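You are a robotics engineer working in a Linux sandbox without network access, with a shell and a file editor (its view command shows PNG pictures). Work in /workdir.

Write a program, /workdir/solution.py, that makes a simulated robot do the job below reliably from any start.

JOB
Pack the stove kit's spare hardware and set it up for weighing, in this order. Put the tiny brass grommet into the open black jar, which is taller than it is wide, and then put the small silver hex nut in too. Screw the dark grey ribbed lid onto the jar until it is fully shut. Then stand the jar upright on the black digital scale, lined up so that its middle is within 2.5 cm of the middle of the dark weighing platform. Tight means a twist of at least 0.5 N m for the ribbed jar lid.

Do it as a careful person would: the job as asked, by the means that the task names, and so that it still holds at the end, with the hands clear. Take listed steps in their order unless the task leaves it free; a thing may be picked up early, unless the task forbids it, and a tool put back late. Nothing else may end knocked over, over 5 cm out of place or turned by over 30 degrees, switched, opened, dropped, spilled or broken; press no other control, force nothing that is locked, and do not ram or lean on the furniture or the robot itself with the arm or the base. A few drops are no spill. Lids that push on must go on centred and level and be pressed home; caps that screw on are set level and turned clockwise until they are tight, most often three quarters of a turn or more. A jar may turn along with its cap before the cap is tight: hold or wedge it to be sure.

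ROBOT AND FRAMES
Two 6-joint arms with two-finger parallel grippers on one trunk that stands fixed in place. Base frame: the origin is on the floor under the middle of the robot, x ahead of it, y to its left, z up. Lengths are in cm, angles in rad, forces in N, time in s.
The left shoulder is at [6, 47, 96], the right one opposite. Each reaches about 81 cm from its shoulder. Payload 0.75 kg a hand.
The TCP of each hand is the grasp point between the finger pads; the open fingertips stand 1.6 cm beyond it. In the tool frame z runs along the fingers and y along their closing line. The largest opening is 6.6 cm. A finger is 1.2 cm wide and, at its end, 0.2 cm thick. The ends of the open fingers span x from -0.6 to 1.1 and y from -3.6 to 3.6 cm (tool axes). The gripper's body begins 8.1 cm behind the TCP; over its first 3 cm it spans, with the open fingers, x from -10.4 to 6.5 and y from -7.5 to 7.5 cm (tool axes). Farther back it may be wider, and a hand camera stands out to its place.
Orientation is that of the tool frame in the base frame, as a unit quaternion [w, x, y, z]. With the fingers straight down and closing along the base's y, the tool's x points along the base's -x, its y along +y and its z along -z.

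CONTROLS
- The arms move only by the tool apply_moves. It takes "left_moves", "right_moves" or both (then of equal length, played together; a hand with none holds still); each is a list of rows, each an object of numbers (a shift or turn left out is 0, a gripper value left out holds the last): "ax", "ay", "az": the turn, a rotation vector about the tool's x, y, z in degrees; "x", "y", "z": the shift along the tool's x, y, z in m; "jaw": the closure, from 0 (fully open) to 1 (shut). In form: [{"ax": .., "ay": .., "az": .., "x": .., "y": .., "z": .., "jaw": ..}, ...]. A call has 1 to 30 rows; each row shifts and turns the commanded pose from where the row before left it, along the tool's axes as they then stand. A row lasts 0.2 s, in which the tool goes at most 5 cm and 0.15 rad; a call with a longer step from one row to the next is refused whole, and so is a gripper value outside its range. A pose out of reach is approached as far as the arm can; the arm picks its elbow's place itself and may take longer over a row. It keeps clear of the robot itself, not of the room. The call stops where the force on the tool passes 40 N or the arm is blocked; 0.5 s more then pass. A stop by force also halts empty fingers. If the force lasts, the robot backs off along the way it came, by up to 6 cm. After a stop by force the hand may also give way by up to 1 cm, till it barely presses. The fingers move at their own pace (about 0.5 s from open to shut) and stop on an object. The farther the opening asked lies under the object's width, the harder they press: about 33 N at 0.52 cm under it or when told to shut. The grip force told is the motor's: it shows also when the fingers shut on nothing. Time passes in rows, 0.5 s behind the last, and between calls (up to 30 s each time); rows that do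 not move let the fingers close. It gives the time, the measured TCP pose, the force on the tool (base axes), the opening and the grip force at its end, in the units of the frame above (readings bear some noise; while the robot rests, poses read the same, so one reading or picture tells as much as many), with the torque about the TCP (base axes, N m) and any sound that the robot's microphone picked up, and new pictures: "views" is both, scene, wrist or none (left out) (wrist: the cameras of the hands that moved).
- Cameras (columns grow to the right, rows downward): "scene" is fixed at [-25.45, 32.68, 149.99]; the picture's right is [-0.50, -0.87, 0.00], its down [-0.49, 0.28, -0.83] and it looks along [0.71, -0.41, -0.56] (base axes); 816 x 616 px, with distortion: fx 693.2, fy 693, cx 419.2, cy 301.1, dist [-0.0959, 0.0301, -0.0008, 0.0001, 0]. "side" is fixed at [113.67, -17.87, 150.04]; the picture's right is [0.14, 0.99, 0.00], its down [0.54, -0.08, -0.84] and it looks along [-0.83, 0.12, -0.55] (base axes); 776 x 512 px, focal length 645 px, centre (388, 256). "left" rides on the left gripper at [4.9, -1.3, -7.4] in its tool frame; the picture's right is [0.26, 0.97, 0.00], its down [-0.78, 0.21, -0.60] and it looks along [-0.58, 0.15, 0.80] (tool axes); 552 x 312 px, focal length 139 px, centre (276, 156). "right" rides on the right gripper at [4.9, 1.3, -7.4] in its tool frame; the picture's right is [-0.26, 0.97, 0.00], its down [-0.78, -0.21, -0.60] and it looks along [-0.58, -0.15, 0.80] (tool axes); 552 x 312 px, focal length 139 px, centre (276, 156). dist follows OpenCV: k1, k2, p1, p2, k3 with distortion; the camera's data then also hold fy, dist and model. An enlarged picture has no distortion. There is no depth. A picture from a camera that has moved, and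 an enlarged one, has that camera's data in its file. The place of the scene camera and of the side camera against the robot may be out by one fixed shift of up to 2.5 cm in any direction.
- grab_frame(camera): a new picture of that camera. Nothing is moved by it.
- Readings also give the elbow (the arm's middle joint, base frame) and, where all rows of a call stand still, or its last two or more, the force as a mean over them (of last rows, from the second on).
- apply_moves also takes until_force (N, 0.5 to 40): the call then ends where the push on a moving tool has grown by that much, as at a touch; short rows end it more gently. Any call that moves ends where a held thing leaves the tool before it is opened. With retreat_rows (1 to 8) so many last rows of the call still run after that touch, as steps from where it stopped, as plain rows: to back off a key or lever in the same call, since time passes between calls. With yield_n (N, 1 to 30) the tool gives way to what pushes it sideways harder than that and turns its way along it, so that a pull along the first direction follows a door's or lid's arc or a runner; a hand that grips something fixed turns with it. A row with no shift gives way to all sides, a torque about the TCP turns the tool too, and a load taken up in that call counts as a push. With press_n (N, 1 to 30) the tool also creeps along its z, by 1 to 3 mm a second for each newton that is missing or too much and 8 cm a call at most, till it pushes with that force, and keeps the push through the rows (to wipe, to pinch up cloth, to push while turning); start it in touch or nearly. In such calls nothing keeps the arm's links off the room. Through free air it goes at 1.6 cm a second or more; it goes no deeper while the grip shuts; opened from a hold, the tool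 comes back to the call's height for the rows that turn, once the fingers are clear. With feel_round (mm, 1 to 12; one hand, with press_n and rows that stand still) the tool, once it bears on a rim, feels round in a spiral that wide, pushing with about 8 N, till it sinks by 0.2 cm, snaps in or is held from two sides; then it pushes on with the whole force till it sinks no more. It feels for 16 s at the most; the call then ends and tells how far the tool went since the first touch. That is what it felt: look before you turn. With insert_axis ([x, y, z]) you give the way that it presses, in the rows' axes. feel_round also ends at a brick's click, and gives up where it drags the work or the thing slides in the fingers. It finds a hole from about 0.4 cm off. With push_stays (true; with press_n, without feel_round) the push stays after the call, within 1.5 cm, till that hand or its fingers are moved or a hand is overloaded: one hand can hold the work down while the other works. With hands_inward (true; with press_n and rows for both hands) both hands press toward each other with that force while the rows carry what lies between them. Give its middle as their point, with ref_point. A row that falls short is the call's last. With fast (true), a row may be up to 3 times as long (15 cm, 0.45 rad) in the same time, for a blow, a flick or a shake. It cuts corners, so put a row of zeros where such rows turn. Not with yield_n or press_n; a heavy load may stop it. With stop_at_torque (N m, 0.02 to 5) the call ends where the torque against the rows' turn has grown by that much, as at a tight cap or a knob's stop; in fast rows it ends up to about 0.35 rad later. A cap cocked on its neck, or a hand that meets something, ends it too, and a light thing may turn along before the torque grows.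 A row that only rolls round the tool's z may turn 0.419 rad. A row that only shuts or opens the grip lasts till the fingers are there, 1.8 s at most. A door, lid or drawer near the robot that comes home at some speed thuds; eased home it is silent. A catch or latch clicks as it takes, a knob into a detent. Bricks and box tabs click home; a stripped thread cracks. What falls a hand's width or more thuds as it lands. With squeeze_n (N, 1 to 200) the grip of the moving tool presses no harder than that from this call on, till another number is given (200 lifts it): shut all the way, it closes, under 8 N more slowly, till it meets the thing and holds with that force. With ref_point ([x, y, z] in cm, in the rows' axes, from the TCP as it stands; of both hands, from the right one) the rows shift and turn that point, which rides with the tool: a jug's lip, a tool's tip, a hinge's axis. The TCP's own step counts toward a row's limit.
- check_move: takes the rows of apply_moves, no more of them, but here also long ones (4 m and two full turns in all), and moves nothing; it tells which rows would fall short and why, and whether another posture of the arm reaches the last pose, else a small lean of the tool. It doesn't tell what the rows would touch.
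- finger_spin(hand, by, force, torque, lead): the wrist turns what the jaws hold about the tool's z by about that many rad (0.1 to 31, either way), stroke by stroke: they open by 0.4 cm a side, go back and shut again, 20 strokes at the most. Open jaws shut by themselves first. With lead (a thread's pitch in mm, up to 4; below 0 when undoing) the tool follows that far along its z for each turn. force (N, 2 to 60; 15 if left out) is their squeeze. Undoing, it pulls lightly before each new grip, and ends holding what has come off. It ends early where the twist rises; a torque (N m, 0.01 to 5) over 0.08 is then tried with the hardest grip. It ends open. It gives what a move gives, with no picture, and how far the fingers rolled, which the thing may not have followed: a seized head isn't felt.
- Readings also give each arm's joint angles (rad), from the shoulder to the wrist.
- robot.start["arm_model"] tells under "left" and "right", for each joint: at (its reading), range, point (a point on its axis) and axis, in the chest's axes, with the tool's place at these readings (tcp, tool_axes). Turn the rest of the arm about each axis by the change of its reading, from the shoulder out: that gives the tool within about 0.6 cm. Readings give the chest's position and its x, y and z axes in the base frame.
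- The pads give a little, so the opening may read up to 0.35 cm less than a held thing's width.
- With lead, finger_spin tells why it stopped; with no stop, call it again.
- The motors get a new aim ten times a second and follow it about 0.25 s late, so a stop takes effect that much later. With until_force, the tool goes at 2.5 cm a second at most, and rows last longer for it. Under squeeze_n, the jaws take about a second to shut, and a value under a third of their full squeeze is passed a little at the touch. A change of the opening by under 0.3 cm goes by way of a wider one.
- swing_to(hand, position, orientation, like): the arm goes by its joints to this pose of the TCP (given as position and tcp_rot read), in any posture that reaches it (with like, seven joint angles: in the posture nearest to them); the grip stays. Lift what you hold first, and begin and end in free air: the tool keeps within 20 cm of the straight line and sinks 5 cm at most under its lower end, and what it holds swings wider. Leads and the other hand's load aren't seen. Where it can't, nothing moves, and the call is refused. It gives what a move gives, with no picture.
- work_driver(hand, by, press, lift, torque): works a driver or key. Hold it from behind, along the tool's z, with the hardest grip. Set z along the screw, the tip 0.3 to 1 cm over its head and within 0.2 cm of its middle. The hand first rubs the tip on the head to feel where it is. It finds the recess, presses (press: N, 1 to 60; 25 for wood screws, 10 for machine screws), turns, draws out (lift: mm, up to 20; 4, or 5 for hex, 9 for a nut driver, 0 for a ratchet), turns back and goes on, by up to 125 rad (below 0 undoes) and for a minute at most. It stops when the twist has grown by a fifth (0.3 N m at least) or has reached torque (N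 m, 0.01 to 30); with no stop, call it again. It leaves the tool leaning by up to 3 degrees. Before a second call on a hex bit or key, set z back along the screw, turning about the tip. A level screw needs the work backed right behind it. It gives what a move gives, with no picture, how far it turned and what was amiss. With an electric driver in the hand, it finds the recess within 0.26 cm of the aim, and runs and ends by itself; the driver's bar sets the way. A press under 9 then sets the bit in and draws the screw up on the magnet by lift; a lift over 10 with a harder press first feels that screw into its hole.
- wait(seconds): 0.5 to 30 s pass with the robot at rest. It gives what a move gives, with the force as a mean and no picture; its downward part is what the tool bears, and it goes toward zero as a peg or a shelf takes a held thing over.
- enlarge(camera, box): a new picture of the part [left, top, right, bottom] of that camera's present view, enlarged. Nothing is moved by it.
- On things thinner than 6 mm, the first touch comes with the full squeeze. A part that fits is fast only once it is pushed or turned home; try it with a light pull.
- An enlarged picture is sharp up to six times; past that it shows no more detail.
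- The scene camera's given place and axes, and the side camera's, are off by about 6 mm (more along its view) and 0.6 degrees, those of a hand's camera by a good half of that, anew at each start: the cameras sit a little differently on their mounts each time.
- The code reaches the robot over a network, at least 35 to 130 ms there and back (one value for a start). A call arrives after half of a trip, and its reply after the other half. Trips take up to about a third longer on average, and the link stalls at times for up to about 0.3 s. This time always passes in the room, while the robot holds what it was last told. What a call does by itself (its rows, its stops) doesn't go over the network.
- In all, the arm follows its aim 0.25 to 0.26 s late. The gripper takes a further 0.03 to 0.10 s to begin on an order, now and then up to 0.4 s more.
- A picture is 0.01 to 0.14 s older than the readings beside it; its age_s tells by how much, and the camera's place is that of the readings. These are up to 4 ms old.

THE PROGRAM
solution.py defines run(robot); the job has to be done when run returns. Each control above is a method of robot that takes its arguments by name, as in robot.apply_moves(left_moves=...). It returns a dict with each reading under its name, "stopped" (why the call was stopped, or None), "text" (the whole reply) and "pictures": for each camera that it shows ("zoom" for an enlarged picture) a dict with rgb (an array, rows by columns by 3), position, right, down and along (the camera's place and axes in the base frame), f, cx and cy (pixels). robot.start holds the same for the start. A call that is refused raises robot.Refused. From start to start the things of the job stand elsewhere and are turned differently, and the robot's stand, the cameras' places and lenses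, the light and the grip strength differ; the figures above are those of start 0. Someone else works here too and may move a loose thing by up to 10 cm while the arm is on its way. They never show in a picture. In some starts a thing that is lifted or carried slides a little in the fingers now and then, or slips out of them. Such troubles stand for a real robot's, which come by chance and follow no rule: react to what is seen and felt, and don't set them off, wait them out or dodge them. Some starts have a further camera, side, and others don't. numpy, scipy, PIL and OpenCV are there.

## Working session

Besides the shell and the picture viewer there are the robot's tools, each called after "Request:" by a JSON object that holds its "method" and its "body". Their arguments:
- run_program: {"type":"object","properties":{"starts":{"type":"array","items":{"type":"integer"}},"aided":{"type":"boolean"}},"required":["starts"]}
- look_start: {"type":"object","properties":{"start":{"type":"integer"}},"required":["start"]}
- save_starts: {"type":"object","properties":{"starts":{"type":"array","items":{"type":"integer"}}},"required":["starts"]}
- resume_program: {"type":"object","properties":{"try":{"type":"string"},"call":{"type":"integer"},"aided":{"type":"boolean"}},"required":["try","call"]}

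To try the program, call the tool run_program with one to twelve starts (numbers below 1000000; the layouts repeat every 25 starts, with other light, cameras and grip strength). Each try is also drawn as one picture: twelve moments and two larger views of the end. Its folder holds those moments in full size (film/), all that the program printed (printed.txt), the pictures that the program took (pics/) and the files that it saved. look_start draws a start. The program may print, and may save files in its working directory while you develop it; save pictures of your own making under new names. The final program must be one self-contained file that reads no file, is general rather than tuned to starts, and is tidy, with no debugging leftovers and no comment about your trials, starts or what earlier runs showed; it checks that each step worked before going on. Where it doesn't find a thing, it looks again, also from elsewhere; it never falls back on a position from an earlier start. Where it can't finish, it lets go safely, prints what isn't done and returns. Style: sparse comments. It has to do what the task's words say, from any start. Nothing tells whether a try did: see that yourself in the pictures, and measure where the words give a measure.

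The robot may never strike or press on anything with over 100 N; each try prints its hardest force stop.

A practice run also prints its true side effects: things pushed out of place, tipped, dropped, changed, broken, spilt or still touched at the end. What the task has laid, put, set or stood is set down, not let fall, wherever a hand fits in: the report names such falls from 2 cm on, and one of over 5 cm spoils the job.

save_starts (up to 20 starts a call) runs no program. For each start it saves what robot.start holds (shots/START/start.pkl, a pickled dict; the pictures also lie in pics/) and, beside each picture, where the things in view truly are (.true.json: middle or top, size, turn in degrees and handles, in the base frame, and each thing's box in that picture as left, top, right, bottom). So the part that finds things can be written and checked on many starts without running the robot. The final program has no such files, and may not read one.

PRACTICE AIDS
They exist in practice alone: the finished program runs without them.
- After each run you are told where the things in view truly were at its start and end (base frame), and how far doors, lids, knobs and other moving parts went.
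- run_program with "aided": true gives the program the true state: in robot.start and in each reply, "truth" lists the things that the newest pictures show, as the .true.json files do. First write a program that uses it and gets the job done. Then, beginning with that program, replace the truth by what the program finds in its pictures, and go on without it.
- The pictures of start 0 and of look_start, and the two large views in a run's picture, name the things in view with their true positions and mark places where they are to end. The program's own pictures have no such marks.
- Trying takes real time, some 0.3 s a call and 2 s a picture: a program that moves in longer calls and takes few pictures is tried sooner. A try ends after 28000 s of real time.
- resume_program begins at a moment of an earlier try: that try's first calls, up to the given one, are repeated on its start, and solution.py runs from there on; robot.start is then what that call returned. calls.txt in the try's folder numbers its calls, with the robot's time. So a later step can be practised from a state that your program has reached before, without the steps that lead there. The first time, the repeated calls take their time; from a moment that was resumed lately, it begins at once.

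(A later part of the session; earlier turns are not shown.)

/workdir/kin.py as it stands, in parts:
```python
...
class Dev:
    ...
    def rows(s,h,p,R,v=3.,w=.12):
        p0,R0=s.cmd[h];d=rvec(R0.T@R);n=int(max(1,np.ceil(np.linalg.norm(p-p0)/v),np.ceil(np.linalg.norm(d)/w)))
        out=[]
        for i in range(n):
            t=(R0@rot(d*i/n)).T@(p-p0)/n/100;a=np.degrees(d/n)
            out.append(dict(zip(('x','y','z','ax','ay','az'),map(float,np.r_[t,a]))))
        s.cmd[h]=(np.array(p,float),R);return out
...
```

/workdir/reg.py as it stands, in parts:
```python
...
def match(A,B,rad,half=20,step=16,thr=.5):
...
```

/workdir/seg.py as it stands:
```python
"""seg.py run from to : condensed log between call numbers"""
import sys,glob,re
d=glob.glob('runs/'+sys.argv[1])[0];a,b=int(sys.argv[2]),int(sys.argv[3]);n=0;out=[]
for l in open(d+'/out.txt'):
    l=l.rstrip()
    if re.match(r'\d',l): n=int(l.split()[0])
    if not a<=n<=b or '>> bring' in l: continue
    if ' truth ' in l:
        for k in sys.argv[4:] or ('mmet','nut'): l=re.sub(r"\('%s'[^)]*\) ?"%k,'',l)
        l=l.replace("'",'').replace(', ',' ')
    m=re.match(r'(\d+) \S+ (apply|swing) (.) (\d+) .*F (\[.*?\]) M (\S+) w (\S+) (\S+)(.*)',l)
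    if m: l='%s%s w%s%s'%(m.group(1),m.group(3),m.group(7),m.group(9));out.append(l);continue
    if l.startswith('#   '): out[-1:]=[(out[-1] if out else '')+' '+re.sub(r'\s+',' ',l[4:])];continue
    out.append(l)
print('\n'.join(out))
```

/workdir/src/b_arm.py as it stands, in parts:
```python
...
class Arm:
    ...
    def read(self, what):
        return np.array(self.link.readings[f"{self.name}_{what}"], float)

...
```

```bash
cd /workdir && python seg.py 023_start1 168 262; echo; echo ======; python seg.py 023_start44 170 250
```

```text
168l w5.5
169l w5.5 miss [-0.13 -0.12 -0.63] 0.011 h 9.025 q5 1.346
170l w5.5 miss [-0.15 -0.06 -0.6 ] 0.014 h 8.997 q5 1.342
171l w5.5 miss [-0.15 -0.06 -0.6 ] 0.016 h 8.997 q5 1.342
172l w5.5 miss [-0.15 -0.06 -0.6 ] 0.013 h 8.997 q5 1.342
173l w5.5 miss [-0.15 -0.06 -0.6 ] 0.013 h 8.997 q5 1.342
174l w6.28
175l w6.32 miss [-0.03 -0.17 -0.2 ] 0.013 h 8.905 q5 1.354
176l w6.34
177l w6.41
178l w6.4 settled [-0.15 -0.14 -0.2 ] 0.011
179l w5.48
180l w5.48 miss [-0.27 -0.07 -0.53] 0.023 h 8.926 q5 1.333
181l w5.48 miss [-0.25 -0.1 -0.47] 0.025 h 8.868 q5 1.332
182l w5.48 miss [-0.28 -0.06 -0.47] 0.024 h 8.868 q5 1.33
183l w5.48 miss [-0.28 -0.06 -0.47] 0.027 h 8.868 q5 1.33
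184l w5.48 miss [-0.28 -0.06 -0.47] 0.021 h 8.868 q5 1.33
185l w6.29
186l w6.37 miss [-0.14 0.01 -0.32] 0.01 h 9.021 q5 1.349
187l w6.35
188l w6.35
189l w6.31 settled [-0.07 -0.02 -0.2 ] 0.006
190l w5.47
191l w5.47 miss [-0.27 0. -0.54] 0.026 h 8.94 q5 1.333
192l w5.47 miss [-0.26 -0. -0.47] 0.03 h 8.869 q5 1.328
193l w5.47 miss [-0.26 -0. -0.47] 0.029 h 8.869 q5 1.328
194l w5.47 miss [-0.26 -0. -0.47] 0.03 h 8.869 q5 1.328
195l w5.47 miss [-0.3 0.04 -0.48] 0.03 h 8.883 q5 1.328
196l w6.29
197l w6.63 miss [ 0.03 -0.23 0.25] 0.057 h 8.449 q5 1.351
198l w6.63
199l w6.63
200l w6.63 settled [-0.11 -0.14 0.2 ] 0.044
201l w6.65
# PRINT Trouble: the lid wasn't gripped for turning.
# >> recover
# >> leave_jar
202l w6.62
203l w6.62 miss [-0.33 -0.45 1.72] 0.056 h 11.28 q5 1.478
204r w6.46
205r w6.6 miss [-0.09 -0.09 -0.37] 0.008 h 6.771 q5 -0.482
206r w6.6 miss [ 0.02 -0.03 -0.6 ] 0.011 h 16.964 q5 -0.738
207r w6.6
# >> tighten
208l w6.6 miss [0.22 0.56 0.86] 0.033 h 11.744 q5 1.463
209 truth ( jar [33.3 11.4 89.8] 7.0 0) ( lid [33.3 11.4 93.3] 170.0 0)
# cand closed jar [33.2 11.4] 0.87 [48.2  2.4] 0.48
# trace 210 [ 0.242 -0.005  0.011] 0.82
211l w6.6 miss [0.15 0.68 0.39] 0.04 h 11.505 q5 1.435
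# >> hold_jar right
212r w6.6
213r w6.6
214r w6.6 miss [-0. -0.05 0.06] 0.004 h 6.722 q5 -0.524 settled [-0. -0.05 0.06] 0.004
215 truth ( jar [33.3 11.4 89.8] 7.0 0) ( lid [33.3 11.4 93.3] 170.0 0)
# trace 216 [ 0.18   0.019 -0.139] 0.887
217r w6.6 miss [ 0.05 -0.02 -0.07] 0.005 h 5.264 q5 -0.499 settled [ 0.05 -0.02 -0.07] 0.005
218r w6.6 miss [-0. 0.11 -0.14] 0.002 h 5.334 q5 -0.393 settled [-0. 0.11 -0.14] 0.002
219r w5.44
# >> lid_is_level left 1.131
220l w6.6 miss [0.28 0.54 0.56] 0.037 h 11.344 q5 1.436
221 truth ( jar [33.3 11.4 89.9] 7.0 0) ( lid [33.3 11.4 93.4] 170.0 0)
# trace 222 [ 0.046 -0.065  0.171] 0.531
# trace 222 [-0.019  0.016  0.163  0.002 -0.01 ] 0.684
# >> turn_lid left 1.131
223l w6.6 miss [ 0.09 0.29 -0.31] 0.02 h 9.013 q5 1.351
224l w6.59
225l w6.6 settled [-0.02 0.14 -0.16] 0.013
226l w5.45
227l w5.45 miss [-0.03 0.16 -0.42] 0.023 h 8.823 q5 1.342
228l w5.45 miss [-0.03 0.16 -0.42] 0.026 h 8.823 q5 1.342
229l w5.45 miss [-0.03 0.16 -0.42] 0.024 h 8.823 q5 1.342
230l w5.45 miss [-0.06 0.13 -0.42] 0.027 h 8.823 q5 1.342
231l w5.45 miss [-0.02 0.15 -0.37] 0.024 h 8.765 q5 1.34
232l w6.25
233l w6.31 miss [ 0.13 0.04 -0.11] 0.013 h 8.807 q5 1.353 settled [ 0.13 0.04 -0.11] 0.013
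234l w5.46
235l w5.46 miss [ 0.01 0.05 -0.31] 0.012 h 8.706 q5 1.342
236l w5.46 miss [-0.09 0.02 -0.4 ] 0.022 h 8.796 q5 1.34
237l w5.46 miss [-0.09 0.03 -0.4 ] 0.019 h 8.796 q5 1.34
238l w5.46 miss [-0.09 0.03 -0.4 ] 0.017 h 8.796 q5 1.34
239l w5.46 miss [-0.03 0.07 -0.4 ] 0.018 h 8.796 q5 1.34
240l w6.27
241l w6.27 miss [-0.03 -0.04 -0.02] 0.01 h 8.719 q5 1.347 settled [-0.03 -0.04 -0.02] 0.01
242l w5.44
243l w5.44 miss [-0.06 -0.04 -0.32] 0.01 h 8.719 q5 1.346
244l w5.44 miss [-0.06 -0.04 -0.32] 0.014 h 8.719 q5 1.346
245l w5.44 miss [-0.06 -0.04 -0.32] 0.011 h 8.719 q5 1.346
246l w5.44 miss [-0.06 -0.04 -0.32] 0.013 h 8.719 q5 1.346
247l w5.44 miss [-0.09 -0.01 -0.32] 0.016 h 8.719 q5 1.344
248l w6.29
249l w6.3 miss [ 0.05 -0.04 0.05] 0.004 h 8.648 q5 1.344 settled [ 0.05 -0.04 0.05] 0.004
250l w5.49
251l w5.49 miss [-0.06 -0.04 -0.32] 0.016 h 8.719 q5 1.346
252l w5.49 miss [-0.06 -0.04 -0.32] 0.014 h 8.719 q5 1.346
253l w5.49 miss [-0.06 -0.04 -0.32] 0.038 h 8.719 q5 1.346
254l w5.49 miss [-0.01 0.05 -0.32] 0.027 h 8.72 q5 1.344
# PRINT Trouble: the jar slips in the holding hand.
# >> recover
# >> leave_jar
255l w6.53
256l w6.61 miss [ 0.03 -0.13 0.6 ] 0.013 h 12.402 q5 1.478
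257r w6.62
258r w6.62 miss [-0.01 -0.09 -0.35] 0.006 h 6.542 q5 -0.489
259r w6.62 miss [ 0.02 0.1 -0.48] 0.011 h 16.848 q5 -0.744
260r w6.62
# >> tighten
261l w6.61 miss [0.12 0.03 0.14] 0.005 h 12.461 q5 1.473
262 truth ( jar [33.4 11.2 89.8] 6.0 0) ( lid [33.4 11.2 93.1] -1.0 0)
# cand closed jar [33.4 11.2] 0.87 [45.8 19.4] 0.54
# trace 263 [ 0.156 -0.054 -0.131] 0.815

======
170l w5.52 miss [-0.07 -0.01 -0.42] 0.016 h 8.824 q5 1.192
171l w5.52 miss [-0.1 -0.04 -0.42] 0.017 h 8.824 q5 1.192
172l w6.31
173l w6.32 miss [ 0.08 0.04 -0.25] 0.005 h 8.95 q5 1.206 settled [ 0.08 0.04 -0.25] 0.005
174l w5.51
175l w5.51 miss [-0.06 0.03 -0.45] 0.021 h 8.852 q5 1.192
176l w5.51 miss [-0.09 0.07 -0.45] 0.02 h 8.852 q5 1.19
177l w5.51 miss [-0.09 0.07 -0.45] 0.023 h 8.852 q5 1.19
178l w5.51 miss [-0.09 0.06 -0.38] 0.021 h 8.783 q5 1.19
179l w5.51 miss [-0.12 0.04 -0.38] 0.019 h 8.783 q5 1.19
180l w6.32
181l w6.32 miss [-0.06 -0.13 -0.12] 0.006 h 8.824 q5 1.197 settled [-0.06 -0.13 -0.12] 0.006
182l w5.44
183l w5.46 miss [-0.11 -0.13 -0.37] 0.02 h 8.768 q5 1.192
184l w5.46 miss [-0.16 -0.12 -0.37] 0.016 h 8.768 q5 1.19
185l w5.46 miss [-0.15 -0.11 -0.37] 0.024 h 8.768 q5 1.19
186l w5.46 miss [-0.17 -0.1 -0.35] 0.017 h 8.754 q5 1.192
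187l w5.46 miss [-0.19 -0.07 -0.35] 0.017 h 8.755 q5 1.19
188l w6.28
189l w6.28 miss [ 0.04 -0.21 -0.01] 0.002 h 8.713 q5 1.197
190l w6.26
191l w6.26 settled [-0.08 -0.03 -0.11] 0.003
192l w5.47
193l w5.47 miss [-0.17 0.02 -0.35] 0.02 h 8.755 q5 1.187
194l w5.47 miss [-0.18 0.02 -0.35] 0.019 h 8.755 q5 1.187
195l w5.47 miss [-0.18 0.02 -0.35] 0.019 h 8.755 q5 1.187
196l w5.47 miss [-0.18 0.02 -0.35] 0.02 h 8.755 q5 1.187
197l w5.47 miss [-0.16 0.05 -0.35] 0.016 h 8.755 q5 1.187
198l w6.25
199l w6.28 miss [ 0.04 0.13 -0.25] 0.006 h 8.95 q5 1.201 settled [ 0.04 0.13 -0.25] 0.006
200l w5.48
201l w5.52 miss [-0.06 0.19 -0.44] 0.019 h 8.839 q5 1.189
202l w5.52 miss [-0.05 0.18 -0.45] 0.021 h 8.853 q5 1.187
203l w5.52 miss [-0.05 0.18 -0.45] 0.02 h 8.853 q5 1.187
204l w5.52 miss [-0.07 0.16 -0.45] 0.022 h 8.853 q5 1.187
205l w5.52 miss [-0.05 0.14 -0.42] 0.024 h 8.825 q5 1.187
206l w6.3
207l w6.31 miss [-0.01 0.08 -0.21] 0.003 h 8.908 q5 1.203 settled [-0.01 0.08 -0.21] 0.003
208l w5.52
209l w5.52 miss [-0.06 0.11 -0.38] 0.018 h 8.783 q5 1.189
210l w5.52 miss [-0.07 0.12 -0.42] 0.026 h 8.825 q5 1.187
211l w5.52 miss [-0.07 0.12 -0.42] 0.04 h 8.825 q5 1.187
212l w5.52 miss [-0.1 0.15 -0.42] 0.052 h 8.825 q5 1.185
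213l w5.52 miss [ 0.02 0.26 -0.37] 0.038 h 8.77 q5 1.182
# PRINT Trouble: the jar slips in the holding hand.
# >> recover
# >> leave_jar
214l w6.57
215l w6.58 miss [0.09 0.07 0.43] 0.008 h 12.57 q5 1.333
216r w6.61
217r w6.61 miss [0.18 0.1 0.39] 0.007 h 5.945 q5 -0.297
218r w6.61 miss [ 0.12 -0.17 -0.04] 0.007 h 16.403 q5 -0.6
219r w6.61
# >> tighten
220l w6.58 miss [0.2 0.05 0.44] 0.009 h 12.164 q5 1.319
221 truth ( jar [28.8 20.1 89.8] -45.0 0) ( lid [28.8 20.1 93.1] 2.0 0)
# cand closed jar [28.8 20.6] 0.87 [46.8  6.4] 0.48
# trace 222 [ 0.271 -0.146 -0.222] 0.89
223l w6.58 miss [-0.02 0.09 0.62] 0.011 h 11.281 q5 1.297
# >> hold_jar right
224r w6.61
225r w6.61
226r w6.61 miss [ 0.17 -0.15 -0.39] 0.004 h 7.171 q5 -0.333
227r w6.61 settled [0.14 0.08 0.11] 0.005
228 truth ( jar [28.8 20.1 89.8] -45.0 0) ( lid [28.8 20.1 93.1] 2.0 0)
# trace 229 [ 0.057  0.418 -0.051] 0.893
230r w6.61 miss [-0.08 0.02 -0.12] 0.008 h 5.4 q5 -0.288 settled [-0.08 0.02 -0.12] 0.008
231r w6.61 miss [ 0.03 -0.04 -0.23] 0.004 h 5.507 q5 -0.145 settled [ 0.03 -0.04 -0.23] 0.004
232r w5.23
# >> lid_is_level left 1.241
233l w6.58 miss [0.11 0.12 0.55] 0.012 h 11.352 q5 1.3
234 truth ( jar [28.8 20.2 89.9] -45.0 0) ( lid [28.8 20.2 93.2] 2.0 0)
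# trace 235 [-0.013  0.004 -0.046] 0.579
# trace 235 [ 0.001 -0.019 -0.04   0.014  0.001] 0.791
# >> turn_lid left 1.241
236l w6.58 miss [-0.04 -0. -0.26] 0.007 h 8.957 q5 1.208
237l w6.58
238l w6.57
239l w6.57 settled [-0.07 -0.07 -0.31] 0.01
240l w5.46
241l w5.46 miss [-0.09 0.2 -0.52] 0.072 h 8.918 q5 1.185
# >> leave_jar
242l w6.46
243l w6.59 miss [-0.01 -0.55 1.79] 0.053 h 11.211 q5 1.335
244r w6.58
245r w6.58 miss [-0.17 -0.1 0.02] 0.007 h 6.263 q5 -0.286
246r w6.58 miss [-0.05 0.15 -0.47] 0.01 h 16.836 q5 -0.597
247r w6.58
# >> lid_is_level left 1.241
248l w6.59 miss [0.18 0.01 1.11] 0.029 h 10.792 q5 1.3
249 truth ( jar [28.7 19.7 89.8] -52.0 0) ( lid [28.7 19.7 93.1] -5.0 0)
# trace 250 [-0.17  -0.485 -0.204] 0.766
# trace 250 [ 0.003 -0.018 -0.187  0.006  0.001] 0.939
# CHECKPOINT 5 call 250 time 397.1
# >> weigh
# >> look_at_scale
```

```bash
cd /workdir && for s in 1:194:203 1:249:255 1:275:284 12:214:222 44:206:214 47:228:237; do IFS=: read a b c <<<"$s"; echo == $a; awk -v b=$b -v c=$c '$1+0>=b && $1+0<=c' runs/023_start$a/out.txt | cut -c1-220; done
```

```text
== 1
194 308.2 apply l 5  [33.58, 12.11, 94.87] F [2.5, 3.1, 14.7] M 0.14 w 5.47 24.9
195 309.8 apply l 5  [33.58, 12.09, 94.86] F [-3.7, 9.5, 11.2] M 0.15 w 5.47 24.7
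196 311.1 apply l 2  [33.22, 11.98, 94.03] F [2.0, -1.8, 8.8] M -0.04 w 6.29 0.0
197 314.9 apply l 16  [33.3, 12.36, 94.44] F [3.7, 1.5, 16.7] M -0.93 w 6.63 7.7
198 316.3 apply l 4  [33.33, 12.36, 94.45] F [5.3, -1.0, 15.5] M -1.09 w 6.63 7.1
199 317.8 apply l 4  [33.35, 12.36, 94.46] F [-1.1, 9.2, 8.2] M -1.25 w 6.63 7.6
200 319.3 apply l 4  [33.46, 12.33, 94.46] F [-2.3, 11.4, 4.7] M -1.24 w 6.63 7.0
201 325.2 apply l 2  [33.48, 12.31, 94.46] F [-1.0, 11.0, 6.3] M -1.28 w 6.65 24.9
202 326.3 apply l 2  [33.48, 12.31, 94.46] F [-1.7, 10.6, 5.9] M -1.27 w 6.62 0.9
203 328.0 apply l 5  [33.67, 12.58, 97.35] F [3.0, 5.9, -5.0] M -1.25 w 6.62 0.6
== 1
249 414.4 apply l 16  [33.34, 11.87, 94.67] F [-3.3, 7.3, 3.9] M -0.04 w 6.3 0.2
250 416.1 apply l 2  [33.39, 11.89, 94.68] F [-5.0, 7.8, 1.3] M -0.04 w 5.49 24.9
251 417.8 apply l 5  [33.42, 11.89, 94.67] F [-0.8, 2.2, 10.0] M 0.07 w 5.49 25.4
252 419.5 apply l 5  [33.44, 11.88, 94.67] F [-0.8, 4.0, 6.7] M 0.13 w 5.49 25.5
253 421.1 apply l 5  [33.45, 11.88, 94.66] F [0.3, 2.6, 7.6] M 0.45 w 5.49 25.2
254 422.8 apply l 5  [33.38, 11.81, 94.65] F [-1.1, 2.3, 6.8] M 0.27 w 5.49 24.5
255 424.0 apply l 2  [33.45, 11.86, 94.66] F [-1.6, 4.9, 5.2] M 0.13 w 6.53 0.0
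== 1
275 truth ('mmet', [33.7, 11.0, 87.0], 82.0, 103) (' jar', [33.3, 11.2, 89.8], 6.0, 0) ('nut', [32.4, 11.7, 86.8], 46.0, 0) (' lid', [33.3, 11.2, 93.1], -1.0, 0)
277 463.4 apply l 10  [33.39, 11.71, 94.87] F [5.3, -3.6, 9.6] M -0.16 w 6.61 0.1
278 464.7 apply l 2  [33.42, 11.71, 94.87] F [4.5, -3.0, 9.8] M -0.15 w 5.47 25.1
279 466.4 apply l 5  [33.47, 11.37, 94.84] F [-1.0, 0.3, 8.7] M 0.4 w 5.47 24.9
280 468.0 apply l 5  [33.47, 11.36, 94.83] F [3.5, -6.8, 10.4] M 0.91 w 5.48 24.4
281 469.9 apply l 2  [33.42, 11.38, 94.83] F [3.3, -5.0, 3.8] M 0.03 w 6.53 0.1 !! left hand out of reach, approached as far as the arm can: row 1 (row 1: the arm can't take that pose from this posture; short by 0.0 cm a
282 470.9 swing l 0  [33.41, 11.39, 94.84] F [0.0, 3.5, 5.5] M -0.15 w 6.54 0.0
283 472.5 apply l 5  [33.57, 11.36, 98.38] F [-2.9, 5.0, -4.3] M -0.05 w 6.61 0.1
284 473.7 apply r 2  [31.71, 12.33, 92.73] F [-1.2, -1.2, 3.4] M -0.05 w 6.58 0.1
== 12
214 317.4 apply l 2  [32.56, 16.58, 94.83] F [-5.1, 7.6, -1.3] M -0.08 w 6.28 0.1
215 321.2 apply l 16  [32.52, 16.57, 94.96] F [4.6, -4.0, 2.1] M 0.01 w 6.28 0.1
216 322.9 apply l 2  [32.52, 16.59, 94.95] F [2.9, -2.4, 1.1] M -0.05 w 5.51 25.6
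217 324.4 apply l 5  [32.59, 16.56, 94.88] F [3.4, -3.2, 7.4] M 0.06 w 5.51 25.8
218 326.0 apply l 5  [32.6, 16.55, 94.87] F [4.7, -4.3, 8.8] M 0.26 w 5.51 26.0
219 327.6 apply l 5  [32.51, 16.41, 94.86] F [1.2, -2.5, 6.1] M 0.4 w 5.51 26.2
220 329.1 apply l 5  [32.45, 16.35, 94.86] F [-5.3, 3.5, -0.2] M 0.61 w 5.51 25.3
221 330.7 apply l 5  [32.35, 16.26, 94.86] F [-1.3, -0.2, 3.1] M 0.57 w 5.51 26.3
222 331.9 apply l 2  [32.55, 16.39, 94.84] F [4.1, -5.9, 5.3] M 0.06 w 6.56 0.1
== 44
206 323.3 apply l 2  [28.8, 20.49, 94.82] F [-0.1, 0.3, -1.4] M 0.01 w 6.3 0.0
207 327.1 apply l 16  [28.73, 20.54, 94.88] F [6.8, -3.7, 13.3] M -0.11 w 6.31 0.1
208 328.3 apply l 2  [28.74, 20.56, 94.84] F [6.1, -4.2, 11.6] M -0.06 w 5.52 27.8
209 329.9 apply l 5  [28.82, 20.55, 94.79] F [7.5, -5.1, 16.8] M 0.1 w 5.52 26.9
210 331.5 apply l 5  [28.81, 20.56, 94.78] F [2.1, 0.8, 14.3] M 0.1 w 5.52 27.4
211 333.1 apply l 5  [28.81, 20.56, 94.77] F [2.7, 2.2, 14.6] M 0.34 w 5.52 27.1
212 334.7 apply l 5  [28.81, 20.53, 94.77] F [0.2, -0.3, 16.6] M 0.61 w 5.52 26.8
213 336.3 apply l 5  [28.7, 20.38, 94.77] F [-3.2, 3.1, 8.6] M 0.42 w 5.52 26.9
214 337.9 apply l 2  [28.71, 20.41, 94.77] F [-0.1, 1.1, 0.1] M 0.01 w 6.57 0.0
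== 47
228 346.5 apply l 5  [32.58, 17.28, 94.66] F [3.3, 4.8, 13.2] M 0.51 w 5.48 32.9
229 348.1 apply l 5  [32.54, 17.26, 94.67] F [2.2, 2.1, 13.0] M 0.72 w 5.48 33.2
230 349.2 apply l 2  [32.03, 17.03, 94.15] F [-0.4, 2.2, 4.5] M 0.07 w 6.26 0.0
231 353.0 apply l 16  [31.66, 16.98, 94.85] F [1.5, -1.3, 18.5] M -1.44 w 6.26 0.1
232 354.4 apply l 4  [32.32, 17.19, 94.89] F [4.9, -0.3, 17.2] M -0.21 w 6.31 0.7
233 355.7 apply l 4  [32.25, 17.21, 94.84] F [2.5, 1.8, 15.7] M -0.14 w 6.3 0.4
234 356.9 apply l 2  [32.35, 17.23, 94.87] F [4.7, 1.3, 13.9] M -0.04 w 5.5 32.2
235 358.4 apply l 5  [32.4, 17.11, 94.75] F [-0.6, 5.0, 12.1] M 0.65 w 5.45 32.4
236 360.0 apply l 5  [32.14, 16.84, 94.74] F [1.6, -2.2, 15.8] M 0.66 w 5.45 32.9
237 361.1 apply l 2  [32.13, 16.95, 94.57] F [-0.8, 0.2, 11.1] M 0.04 w 6.58 0.1
```

```bash
cd /workdir && for a in 1 12 44 47 40; do echo == $a; sed -n '/>> tighten/,/CHECKPOINT 5/p' runs/023_start$a/out.txt | grep -E "truth|PRINT|>> (tighten|turn_lid|bring|pick|search)" | cut -c1-200; done; grep -E '>> |PRINT|CHECK' runs/023_start40/out.txt | cut -c1-100 | head -80
```

```text
== 1
# >> tighten
149 truth ('mmet', [33.3, 11.7, 86.8], -171.0, 0) (' jar', [33.3, 11.6, 89.8], 14.0, 0) ('nut', [33.4, 11.6, 87.5], 34.0, 0) (' lid', [33.3, 11.6, 93.4], -96.0, 0)
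# >> bring closed jar 
155 truth ('mmet', [33.3, 11.7, 86.8], -171.0, 0) (' jar', [33.3, 11.6, 89.8], 14.0, 0) ('nut', [33.4, 11.6, 87.5], 34.0, 0) (' lid', [33.3, 11.6, 93.4], -96.0, 0)
162 truth ('mmet', [33.4, 11.7, 86.8], -171.0, 0) (' jar', [33.2, 11.7, 89.9], 14.0, 0) ('nut', [33.4, 11.6, 87.6], 33.0, 1) (' lid', [33.2, 11.7, 93.5], -96.0, 0)
# >> turn_lid left 1.131
# PRINT Trouble: the lid wasn't gripped for turning.
# >> tighten
209 truth ('mmet', [33.5, 11.2, 86.9], 94.0, 103) (' jar', [33.3, 11.4, 89.8], 7.0, 0) ('nut', [32.1, 11.9, 86.8], 47.0, 0) (' lid', [33.3, 11.4, 93.3], 170.0, 0)
# >> bring closed jar 
215 truth ('mmet', [33.5, 11.2, 86.9], 94.0, 103) (' jar', [33.3, 11.4, 89.8], 7.0, 0) ('nut', [32.1, 11.9, 86.8], 47.0, 0) (' lid', [33.3, 11.4, 93.3], 170.0, 0)
221 truth ('mmet', [33.6, 11.3, 87.0], 94.0, 103) (' jar', [33.3, 11.4, 89.9], 7.0, 0) ('nut', [32.2, 12.0, 86.9], 47.0, 0) (' lid', [33.3, 11.4, 93.4], 170.0, 0)
# >> turn_lid left 1.131
# PRINT Trouble: the jar slips in the holding hand.
# >> tighten
262 truth ('mmet', [33.7, 10.9, 86.9], 82.0, 103) (' jar', [33.4, 11.2, 89.8], 6.0, 0) ('nut', [32.4, 11.7, 86.8], 46.0, 0) (' lid', [33.4, 11.2, 93.1], -1.0, 0)
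# >> bring closed jar 
268 truth ('mmet', [33.7, 10.9, 86.9], 82.0, 103) (' jar', [33.4, 11.2, 89.8], 6.0, 0) ('nut', [32.4, 11.7, 86.8], 46.0, 0) (' lid', [33.4, 11.2, 93.1], -1.0, 0)
275 truth ('mmet', [33.7, 11.0, 87.0], 82.0, 103) (' jar', [33.3, 11.2, 89.8], 6.0, 0) ('nut', [32.4, 11.7, 86.8], 46.0, 0) (' lid', [33.3, 11.2, 93.1], -1.0, 0)
# >> turn_lid left 1.128
289 truth ('mmet', [34.7, 11.5, 86.8], -94.0, 180) (' jar', [33.4, 10.5, 89.8], -4.0, 0) ('nut', [32.5, 11.1, 86.8], 35.0, 0) (' lid', [33.4, 10.5, 93.1], -13.0, 0)
== 12
# >> tighten
157 truth ('mmet', [32.2, 17.1, 86.8], -84.0, 0) (' jar', [32.3, 17.0, 89.8], 93.0, 0) ('nut', [32.3, 17.0, 87.5], 153.0, 1) (' lid', [32.3, 17.0, 93.4], -96.0, 0)
# >> bring closed jar 
163 truth ('mmet', [32.2, 17.1, 86.8], -84.0, 0) (' jar', [32.3, 17.0, 89.8], 93.0, 0) ('nut', [32.3, 17.0, 87.5], 153.0, 1) (' lid', [32.3, 17.0, 93.4], -96.0, 0)
170 truth ('mmet', [32.3, 17.0, 86.8], -84.0, 0) (' jar', [32.3, 17.0, 89.8], 93.0, 0) ('nut', [32.4, 17.0, 87.5], 152.0, 1) (' lid', [32.3, 17.0, 93.4], -96.0, 0)
# >> turn_lid left 1.182
# PRINT Trouble: the jar slips in the holding hand.
# >> tighten
229 truth ('mmet', [32.2, 16.5, 86.8], -97.0, 0) (' jar', [32.2, 16.4, 89.8], 79.0, 0) ('nut', [32.7, 16.0, 87.3], 142.0, 38) (' lid', [32.2, 16.4, 93.1], -6.0, 0)
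# >> bring closed jar 
236 truth ('mmet', [32.2, 16.5, 86.8], -97.0, 0) (' jar', [32.2, 16.4, 89.8], 79.0, 0) ('nut', [32.7, 16.0, 87.3], 142.0, 38) (' lid', [32.2, 16.4, 93.1], -6.0, 0)
242 truth ('mmet', [32.1, 16.5, 86.8], -97.0, 0) (' jar', [32.1, 16.4, 89.8], 80.0, 0) ('nut', [32.6, 16.0, 87.3], 140.0, 37) (' lid', [32.1, 16.4, 93.1], -6.0, 0)
# >> turn_lid left 1.178
258 truth ('mmet', [32.1, 17.3, 86.8], -104.0, 0) (' jar', [32.3, 16.4, 89.8], 69.0, 0) ('nut', [32.0, 16.2, 87.2], 147.0, 31) (' lid', [32.3, 16.4, 93.1], -20.0, 0)
== 44
# >> tighten
146 truth ('mmet', [28.4, 20.8, 86.8], 25.0, 0) (' jar', [28.7, 20.5, 89.8], -40.0, 0) ('nut', [28.5, 20.8, 87.5], -168.0, 0) (' lid', [28.7, 20.5, 93.4], -93.0, 0)
# >> bring closed jar 
153 truth ('mmet', [28.4, 20.8, 86.8], 25.0, 0) (' jar', [28.7, 20.5, 89.8], -40.0, 0) ('nut', [28.5, 20.8, 87.5], -168.0, 0) (' lid', [28.7, 20.5, 93.4], -93.0, 0)
160 truth ('mmet', [28.4, 20.8, 86.8], 25.0, 0) (' jar', [28.8, 20.5, 89.8], -40.0, 0) ('nut', [28.5, 20.8, 87.5], -168.0, 0) (' lid', [28.8, 20.5, 93.4], -93.0, 0)
# >> turn_lid left 1.245
# PRINT Trouble: the jar slips in the holding hand.
# >> tighten
221 truth ('mmet', [28.5, 20.5, 86.8], 20.0, 0) (' jar', [28.8, 20.1, 89.8], -45.0, 0) ('nut', [28.6, 20.5, 87.5], -173.0, 1) (' lid', [28.8, 20.1, 93.1], 2.0, 0)
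# >> bring closed jar 
228 truth ('mmet', [28.5, 20.5, 86.8], 20.0, 0) (' jar', [28.8, 20.1, 89.8], -45.0, 0) ('nut', [28.6, 20.5, 87.5], -173.0, 1) (' lid', [28.8, 20.1, 93.1], 2.0, 0)
234 truth ('mmet', [28.5, 20.5, 86.9], 20.0, 0) (' jar', [28.8, 20.2, 89.9], -45.0, 0) ('nut', [28.6, 20.5, 87.6], -174.0, 1) (' lid', [28.8, 20.2, 93.2], 2.0, 0)
# >> turn_lid left 1.241
249 truth ('mmet', [28.8, 21.4, 86.8], 15.0, 0) (' jar', [28.7, 19.7, 89.8], -52.0, 0) ('nut', [29.7, 20.1, 87.2], -96.0, 90) (' lid', [28.7, 19.7, 93.1], -5.0, 0)
== 47
# >> tighten
159 truth ('mmet', [32.2, 18.0, 86.8], 24.0, 0) (' jar', [32.2, 17.9, 89.8], 21.0, 0) ('nut', [33.2, 16.9, 86.8], 154.0, 180) (' lid', [32.2, 17.9, 93.4], -88.0, 0)
# >> bring closed jar 
165 truth ('mmet', [32.2, 18.0, 86.8], 24.0, 0) (' jar', [32.2, 17.9, 89.8], 21.0, 0) ('nut', [33.2, 16.9, 86.8], 154.0, 180) (' lid', [32.2, 17.9, 93.4], -88.0, 0)
172 truth ('mmet', [32.3, 18.0, 86.8], 24.0, 0) (' jar', [32.3, 17.8, 89.8], 21.0, 0) ('nut', [33.3, 16.8, 86.8], 154.0, 180) (' lid', [32.3, 17.8, 93.4], -88.0, 0)
# >> turn_lid left 1.194
# PRINT Trouble: the jar slips in the holding hand.
# >> tighten
244 truth ('mmet', [31.2, 18.7, 86.8], 9.0, 0) (' jar', [32.5, 18.0, 89.8], 7.0, 0) ('nut', [33.8, 17.1, 87.2], -154.0, 90) (' lid', [32.5, 18.0, 93.1], -4.0, 0)
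# >> bring closed jar 
250 truth ('mmet', [31.2, 18.7, 86.8], 9.0, 0) (' jar', [32.5, 18.0, 89.8], 7.0, 0) ('nut', [33.8, 17.1, 87.2], -154.0, 90) (' lid', [32.5, 18.0, 93.1], -4.0, 0)
257 truth ('mmet', [31.3, 18.6, 86.8], 9.0, 0) (' jar', [32.6, 18.0, 89.9], 7.0, 0) ('nut', [33.6, 17.1, 87.3], -147.0, 90) (' lid', [32.6, 18.0, 93.2], -5.0, 0)
# >> turn_lid left 1.191
270 truth ('mmet', [30.9, 19.3, 86.8], 9.0, 0) (' jar', [32.1, 18.4, 89.8], 10.0, 0) ('nut', [32.8, 18.8, 87.2], -143.0, 90) (' lid', [32.1, 18.4, 93.1], -1.0, 0)
== 40
# >> tighten
181 truth ('mmet', [42.7, -9.7, 86.8], -41.0, 0) (' jar', [41.9, -10.3, 89.8], -171.0, 0) ('nut', [41.1, -11.6, 86.8], -37.0, 180) (' lid', [41.9, -10.3, 93.4], -84.0, 0)
# >> bring closed jar 
189 truth ('mmet', [42.7, -9.7, 86.8], -41.0, 0) (' jar', [41.9, -10.3, 89.8], -171.0, 0) ('nut', [41.1, -11.6, 86.8], -37.0, 180) (' lid', [41.9, -10.3, 93.4], -84.0, 0)
195 truth ('mmet', [42.7, -9.7, 86.8], -41.0, 0) (' jar', [41.9, -10.4, 89.9], -171.0, 0) ('nut', [41.1, -11.6, 86.9], -37.0, 180) (' lid', [41.9, -10.4, 93.5], -83.0, 0)
# >> turn_lid right -1.022
262 truth ('mmet', [42.8, -9.6, 86.8], -41.0, 0) (' jar', [41.8, -10.4, 89.8], -171.0, 0) ('nut', [41.1, -11.5, 86.8], -37.0, 180) (' lid', [41.8, -10.4, 93.1], 18.0, 0)
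# >> survey
# CHECKPOINT 1 call 46 time 64.9
# >> put_in grommet
# >> bring jar 
# >> bring grommet 
# >> pick right grommet
# >> confirm right grommet
# >> take right grommet [ 27.22 -11.89  87.05] R(yaw 1.03 tilt 0.00)
# >> into_jar right
# >> over_jar right 5
# >> confirm right jar
# >> confirm right jar
# >> over_jar right 8
# CHECKPOINT 2 call 79 time 130.1
# >> put_in nut
# >> bring jar 
# >> bring nut 
# >> pick right nut
# >> confirm right nut
# >> take right nut [ 24.93 -16.03  87.05] R(yaw 1.02 tilt 0.00)
# >> into_jar right
# >> over_jar right 5
# >> confirm right jar
# >> confirm right jar
# >> over_jar right 8
# CHECKPOINT 3 call 116 time 175.7
# >> set_lid
# >> bring jar 
# >> bring lid 
# >> pick right lid
# >> confirm right lid
# >> take right lid [ 42.29 -27.41  87.95] R(yaw 0.49 tilt 0.00)
# >> lower_lid right
# >> over_jar right 6 0.000
# >> lower right [ 41.19 -10.92  92.15] 1.000
# >> lower_lid right
# >> over_jar right 6 0.000
# >> lower right [ 41.35 -10.9   92.15] 1.000
# >> lower_lid right
# >> over_jar right 6 0.000
# >> lower right [ 41.36 -10.87  92.15] 1.000
# >> lid_is_level right 0.796
# CHECKPOINT 4 call 179 time 255.3
# >> tighten
# >> bring closed jar 
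# >> hold_jar left
# >> lid_is_level right -1.022
# >> turn_lid right -1.022
# >> leave_jar
# >> lid_is_level right -1.022
# CHECKPOINT 5 call 263 time 392.9
# >> weigh
# >> look_at_scale
# >> onto_scale 
# >> bring closed jar 
# >> pick right closed jar 
# >> confirm right closed jar
# >> take right closed jar [ 41.02 -11.15  91.55] R(yaw 0.80 tilt 0.40)
# >> carry right [ 45.61 -16.29  85.75]
# >> carry right [ 61.6  -16.8   87.55]
# >> set_down right [ 61.6  -16.8   87.55]
# >> lower right [ 61.6  -16.8   87.55] 2.400 0.700
# >> look_at_scale
# CHECKPOINT 6 call 295 time 442.9
# >> stand_clear
# PRINT The job is done.
```

```bash
cd /workdir && python seg.py 023_start40 125 180; cat > t_back.py <<'E'
import sys,glob,re
for d in sorted(sum((glob.glob('runs/'+a) for a in sys.argv[1:]),[])):
    L=open(d+'/out.txt').read().split('\n');st=0;rows=[]
    for l in L:
        if l.startswith('# >> turn_lid'): st=1
        if l.startswith('# >> leave_jar'): st=0
        m=re.match(r'(\d+) \S+ apply (.) (\d+) .*?(\[.*?\]) F (\[.*?\]) M (\S+) w (\S+) (\S+)',l)
        if st and m: rows.append((int(m.group(1)),int(m.group(3)),eval(m.group(4))[2],float(m.group(6)),float(m.group(7)),float(m.group(8))))
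    o=[]
    for a,b,c in zip(rows,rows[1:],rows[2:]):
        if b[1]==2 and a[4]<5.8 and b[4]>6: o.append('%.2f/%.2f'%(b[2]-a[2],c[3]))
    print(d[5:],max([r[5] for r in rows] or [0]),*o)
E
python t_back.py '023*' '021*' '019*'
```

```text
126r w6.57 miss [0.03 0.02 0.02] 0.004 h 2.179 q5 1.012 settled [0.03 0.02 0.02] 0.004
127r w5.48
128r w5.48 miss [0.14 0.21 0.16] 0.005 h 3.239 q5 1.044
# >> lower_lid right
# >> over_jar right 6 0.000
129r w5.48 miss [-0.04 0.22 0.11] 0.005 h 12.887 q5 1.337
130r w5.48 miss [ 0.12 -0.1 0.32] 0.001 h 13.667 q5 1.529
131 truth ( jar [41.7 -10.5 89.8] -171.0 0) ( lid [44.4 -7.5 98.4] -73.0 5)
# cand jar [ 41.2 -11. ] 0.87 [67.8 13.6] 0.29
# trace 132 [-0.008  0.079  0.083] 0.987
133 truth ( jar [41.7 -10.5 89.8] -171.0 0) ( lid [44.4 -7.5 98.4] -73.0 5)
# trace 134 [ 0.002  0.013 -0.111 -0.01 ] 0.929
135r w5.36 miss [-0.19 -0.08 -0.15] 0.006 h 11.247 q5 1.478
136r w5.36 settled [0.03 0.14 0.27] 0.01
137r w5.36 miss [0.02 0.22 0.32] 0.011 h 9.773 q5 1.445
138r w5.36
139r w5.36
140r w5.36
141r w5.36
142r w5.36 settled [0.01 0.05 0.11] 0.003
# >> lower right [ 41.19 -10.92  92.15] 1.000
143r w5.36 miss [ 0.02 0.06 -0.17] 0.002 h 9.663 q5 1.431
144r w5.36 miss [-0.02 -0.04 -0.43] 0.009 h 9.625 q5 1.417
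145r w5.36 miss [-0.13 -0.01 -0.72] 0.013 h 9.616 q5 1.412
# lowered 1.118
# >> lower_lid right
# >> over_jar right 6 0.000
146r w5.36 miss [-0.02 0.11 -0.2 ] 0.002 h 13.203 q5 1.541
147r w5.36 miss [-0.18 -0.18 0.38] 0.005 h 13.605 q5 1.548
148 truth ( jar [41.8 -10.4 89.8] -171.0 0) ( lid [44.8 -7.1 98.3] -84.0 2)
# cand jar [ 41.2 -11. ] 0.86 [ 55.8 -16.6] 0.24
# trace 149 [0.147 0.097 0.134] 1.0
150 truth ( jar [41.8 -10.4 89.8] -171.0 0) ( lid [44.8 -7.1 98.3] -84.0 2)
# trace 151 [-0.334 -0.022  0.     0.055] 1.0
152r w5.36 miss [-0.04 0.14 0.16] 0.008 h 10.92 q5 1.386 settled [-0.04 0.14 0.16] 0.008
153r w5.36 miss [-0.07 0.07 0.14] 0.002 h 9.944 q5 1.344
154r w5.36
155r w5.36 settled [ 0.05 -0.02 -0.01] 0.003
# >> lower right [ 41.35 -10.9   92.15] 1.000
156r w5.36 miss [ 0.07 0.08 -0.16] 0.003 h 9.644 q5 1.337
157r w5.36 miss [ 0.09 0.1 -0.13] 0.002 h 9.319 q5 1.325
158r w5.36 miss [-0.1 -0.1 -0.47] 0.01 h 9.351 q5 1.316
# lowered 0.865
# >> lower_lid right
# >> over_jar right 6 0.000
159r w5.36 miss [0.05 0.05 0.02] 0.005 h 12.975 q5 1.431
160r w5.36 miss [ 0.03 -0.04 -0.49] 0.006 h 14.482 q5 1.555
161 truth ( jar [41.9 -10.4 89.8] -171.0 0) ( lid [44.8 -7.2 99.2] -84.0 2)
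# cand jar [ 41.2 -11. ] 0.86 [67.8 13.6] 0.23
# trace 162 [0.161 0.129 0.152] 1.0
163 truth ( jar [41.9 -10.4 89.8] -171.0 0) ( lid [44.8 -7.2 99.2] -84.0 2)
# trace 164 [ 0.004  0.002 -0.011  0.005] 0.998
165r w5.36 miss [ 0.02 -0. 0.25] 0.003 h 10.827 q5 1.37 settled [ 0.02 -0. 0.25] 0.003
166r w5.36 miss [-0.12 -0.02 -0.02] 0.003 h 10.097 q5 1.349
167r w5.36
168r w5.36
169r w5.36
170r w5.36 settled [ 0.06 0. -0.06] 0.003
# >> lower right [ 41.36 -10.87  92.15] 1.000
171r w5.36 miss [ 0.01 -0.1 -0.06] 0.004 h 9.534 q5 1.328
172r w5.36 miss [-0.01 0.01 0.16] 0.002 h 9.018 q5 1.314
173r w5.36 miss [0. 0.05 0.06] 0.002 h 8.811 q5 1.307
174r w5.36 miss [ 0.08 0.06 -0.09] 0.004 h 8.661 q5 1.304
175r w5.36 miss [-0.02 -0.05 -0.41] 0.007 h 8.681 q5 1.293
# lowered 0.207
176r w6.6
# >> lid_is_level right 0.796
177r w6.6 miss [-0.12 -0.04 0.09] 0.003 h 11.811 q5 1.485
178 truth ( jar [41.9 -10.3 89.8] -171.0 0) ( lid [41.9 -10.3 93.4] -84.0 0)
# trace 179 [0.025 0.062 0.311] 0.803
# trace 179 [-0.017 -0.044  0.369 -0.001 -0.004] 0.945
# CHECKPOINT 4 call 179 time 255.3
# >> tighten
180r w6.6 miss [0.03 0.07 0.28] 0.007 h 12.321 q5 1.511
019_start0 33.4 0.00/0.01 0.00/-0.01 0.00/0.02 -0.08/0.07 0.01/0.02 -0.04/0.00
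019_start1 0
019_start12 26.6 -0.02/-0.03 0.00/-0.03 0.01/0.00 0.00/-0.03 0.02/0.04 0.00/0.03 0.00/0.03
019_start13 31.8 -0.01/0.00 -0.01/0.02 -0.01/0.03 0.01/-0.01 -0.01/-0.01 0.00/-0.03
019_start15 31.6 -0.01/0.01 -0.06/-0.05 0.00/-0.02 0.01/0.01 -0.06/-0.02 0.02/0.00
019_start16 27.7 0.00/0.02 -0.06/-0.03 0.00/-0.01 0.00/0.06 0.02/-0.01 0.00/0.00 0.01/-0.01
019_start17 33.7 -0.02/-0.02 -0.02/0.02 -0.02/0.01 -0.01/-0.03 -0.06/-0.04 0.00/0.04
019_start18 33.6 0.01/0.02 -0.01/-0.01 -0.01/-0.04 0.00/-0.03 -0.01/-0.02 -0.01/-0.01
019_start19 30.6 0.01/0.01 0.00/0.03 0.00/-0.02 0.00/0.00 0.01/0.00 -0.01/0.02
019_start2 33.5 0.00/0.01 0.01/-0.01 0.01/-0.03 0.00/-0.04 0.00/0.03 -0.01/0.02 -0.13/0.09
019_start24 29.8 0.01/0.03 0.01/-0.02 0.01/0.01 0.02/-0.01 0.01/-0.01 -0.02/0.00
019_start7 30.8 0.00/-0.01 0.02/-0.07 -0.03/-0.01 -0.03/-0.17 0.00/-0.07 -0.04/0.02
021_start1 25.6 -0.05/-0.03 -0.01/0.01 0.00/0.03 0.00/-0.03 0.00/-0.02 0.02/0.01 0.00/0.02
021_start12 26.7 0.00/0.00 -0.01/0.05 -0.01/-0.01 0.01/-0.03 0.02/-0.02 -0.03/0.01 -0.01/0.01
021_start26 28.8 -0.01/-0.02 0.02/0.00 0.01/-0.04 0.01/0.02 0.00/0.01 0.01/0.01
021_start37 33.8 -0.03/0.01 0.00/0.01 0.00/-0.02 -0.01/0.05 0.00/0.01 -0.01/0.02 0.00/-0.01
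021_start40 33.5 0.00/-0.01 -0.01/0.01 -0.03/-0.01 -0.05/0.00 -0.01/0.01 -0.03/-0.02
021_start43 33.5 0.00/-0.02 -0.01/-0.01 0.00/-0.03 0.00/-0.02 -0.01/0.06 -0.01/0.04
021_start48 23.4 0.01/-0.03 -0.01/0.01 0.00/-0.06 0.01/-0.02 0.00/0.01 -0.01/0.05
021_start51 28.7 0.01/0.02 0.00/0.06 -0.01/0.02 -0.01/-0.04 0.01/-0.01 -0.01/0.00
021_start54 28.9 0.00/-0.02 0.00/-0.02 0.01/-0.01 0.01/0.01 0.02/-0.01 0.01/0.00
021_start62 27.5 0.00/-0.06 0.02/-0.01 0.02/-0.05 -0.01/0.05 0.00/0.01 0.01/0.02
023_start1 25.9 -0.37/-0.22 -0.44/-0.32 -0.83/-0.93 -0.29/-0.09 -0.36/-0.02 -0.15/-0.04
023_start12 26.5 -0.02/-0.02 -0.01/0.00 0.00/-0.01 -0.02/0.03 0.01/0.01
023_start40 33.9 -0.15/0.04 -0.05/-0.03 -0.35/0.02 -0.27/-0.07 -0.30/-0.06
023_start41 33.5 0.02/0.01 0.01/0.03 -0.01/-0.05 -0.02/-0.02 0.00/0.04
023_start42 33.6 0.02/0.02 -0.04/-0.04 -0.08/0.02 -0.31/-0.06 -0.39/-0.14 -0.34/-0.16
023_start44 27.8 0.01/-0.15 0.02/0.01 0.02/-0.13 0.01/-0.15 0.02/-0.11
023_start45 33.6 0.00/-0.01 -0.01/-0.02 -0.01/0.00 -0.01/-0.06 -0.03/0.03
023_start46 33.6 -0.02/-0.01 -0.01/-0.02 0.00/-0.05 -0.03/-0.02 -0.20/-0.04
023_start47 33.9 -0.16/-0.04 -0.23/-0.06 -0.32/-0.06 -0.31/-0.16 -0.33/-1.36 -0.52/-1.44
023_start51 28.8 -0.03/-0.01 -0.01/-0.02 -0.01/-0.03 -0.02/0.01 -0.11/0.00
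```

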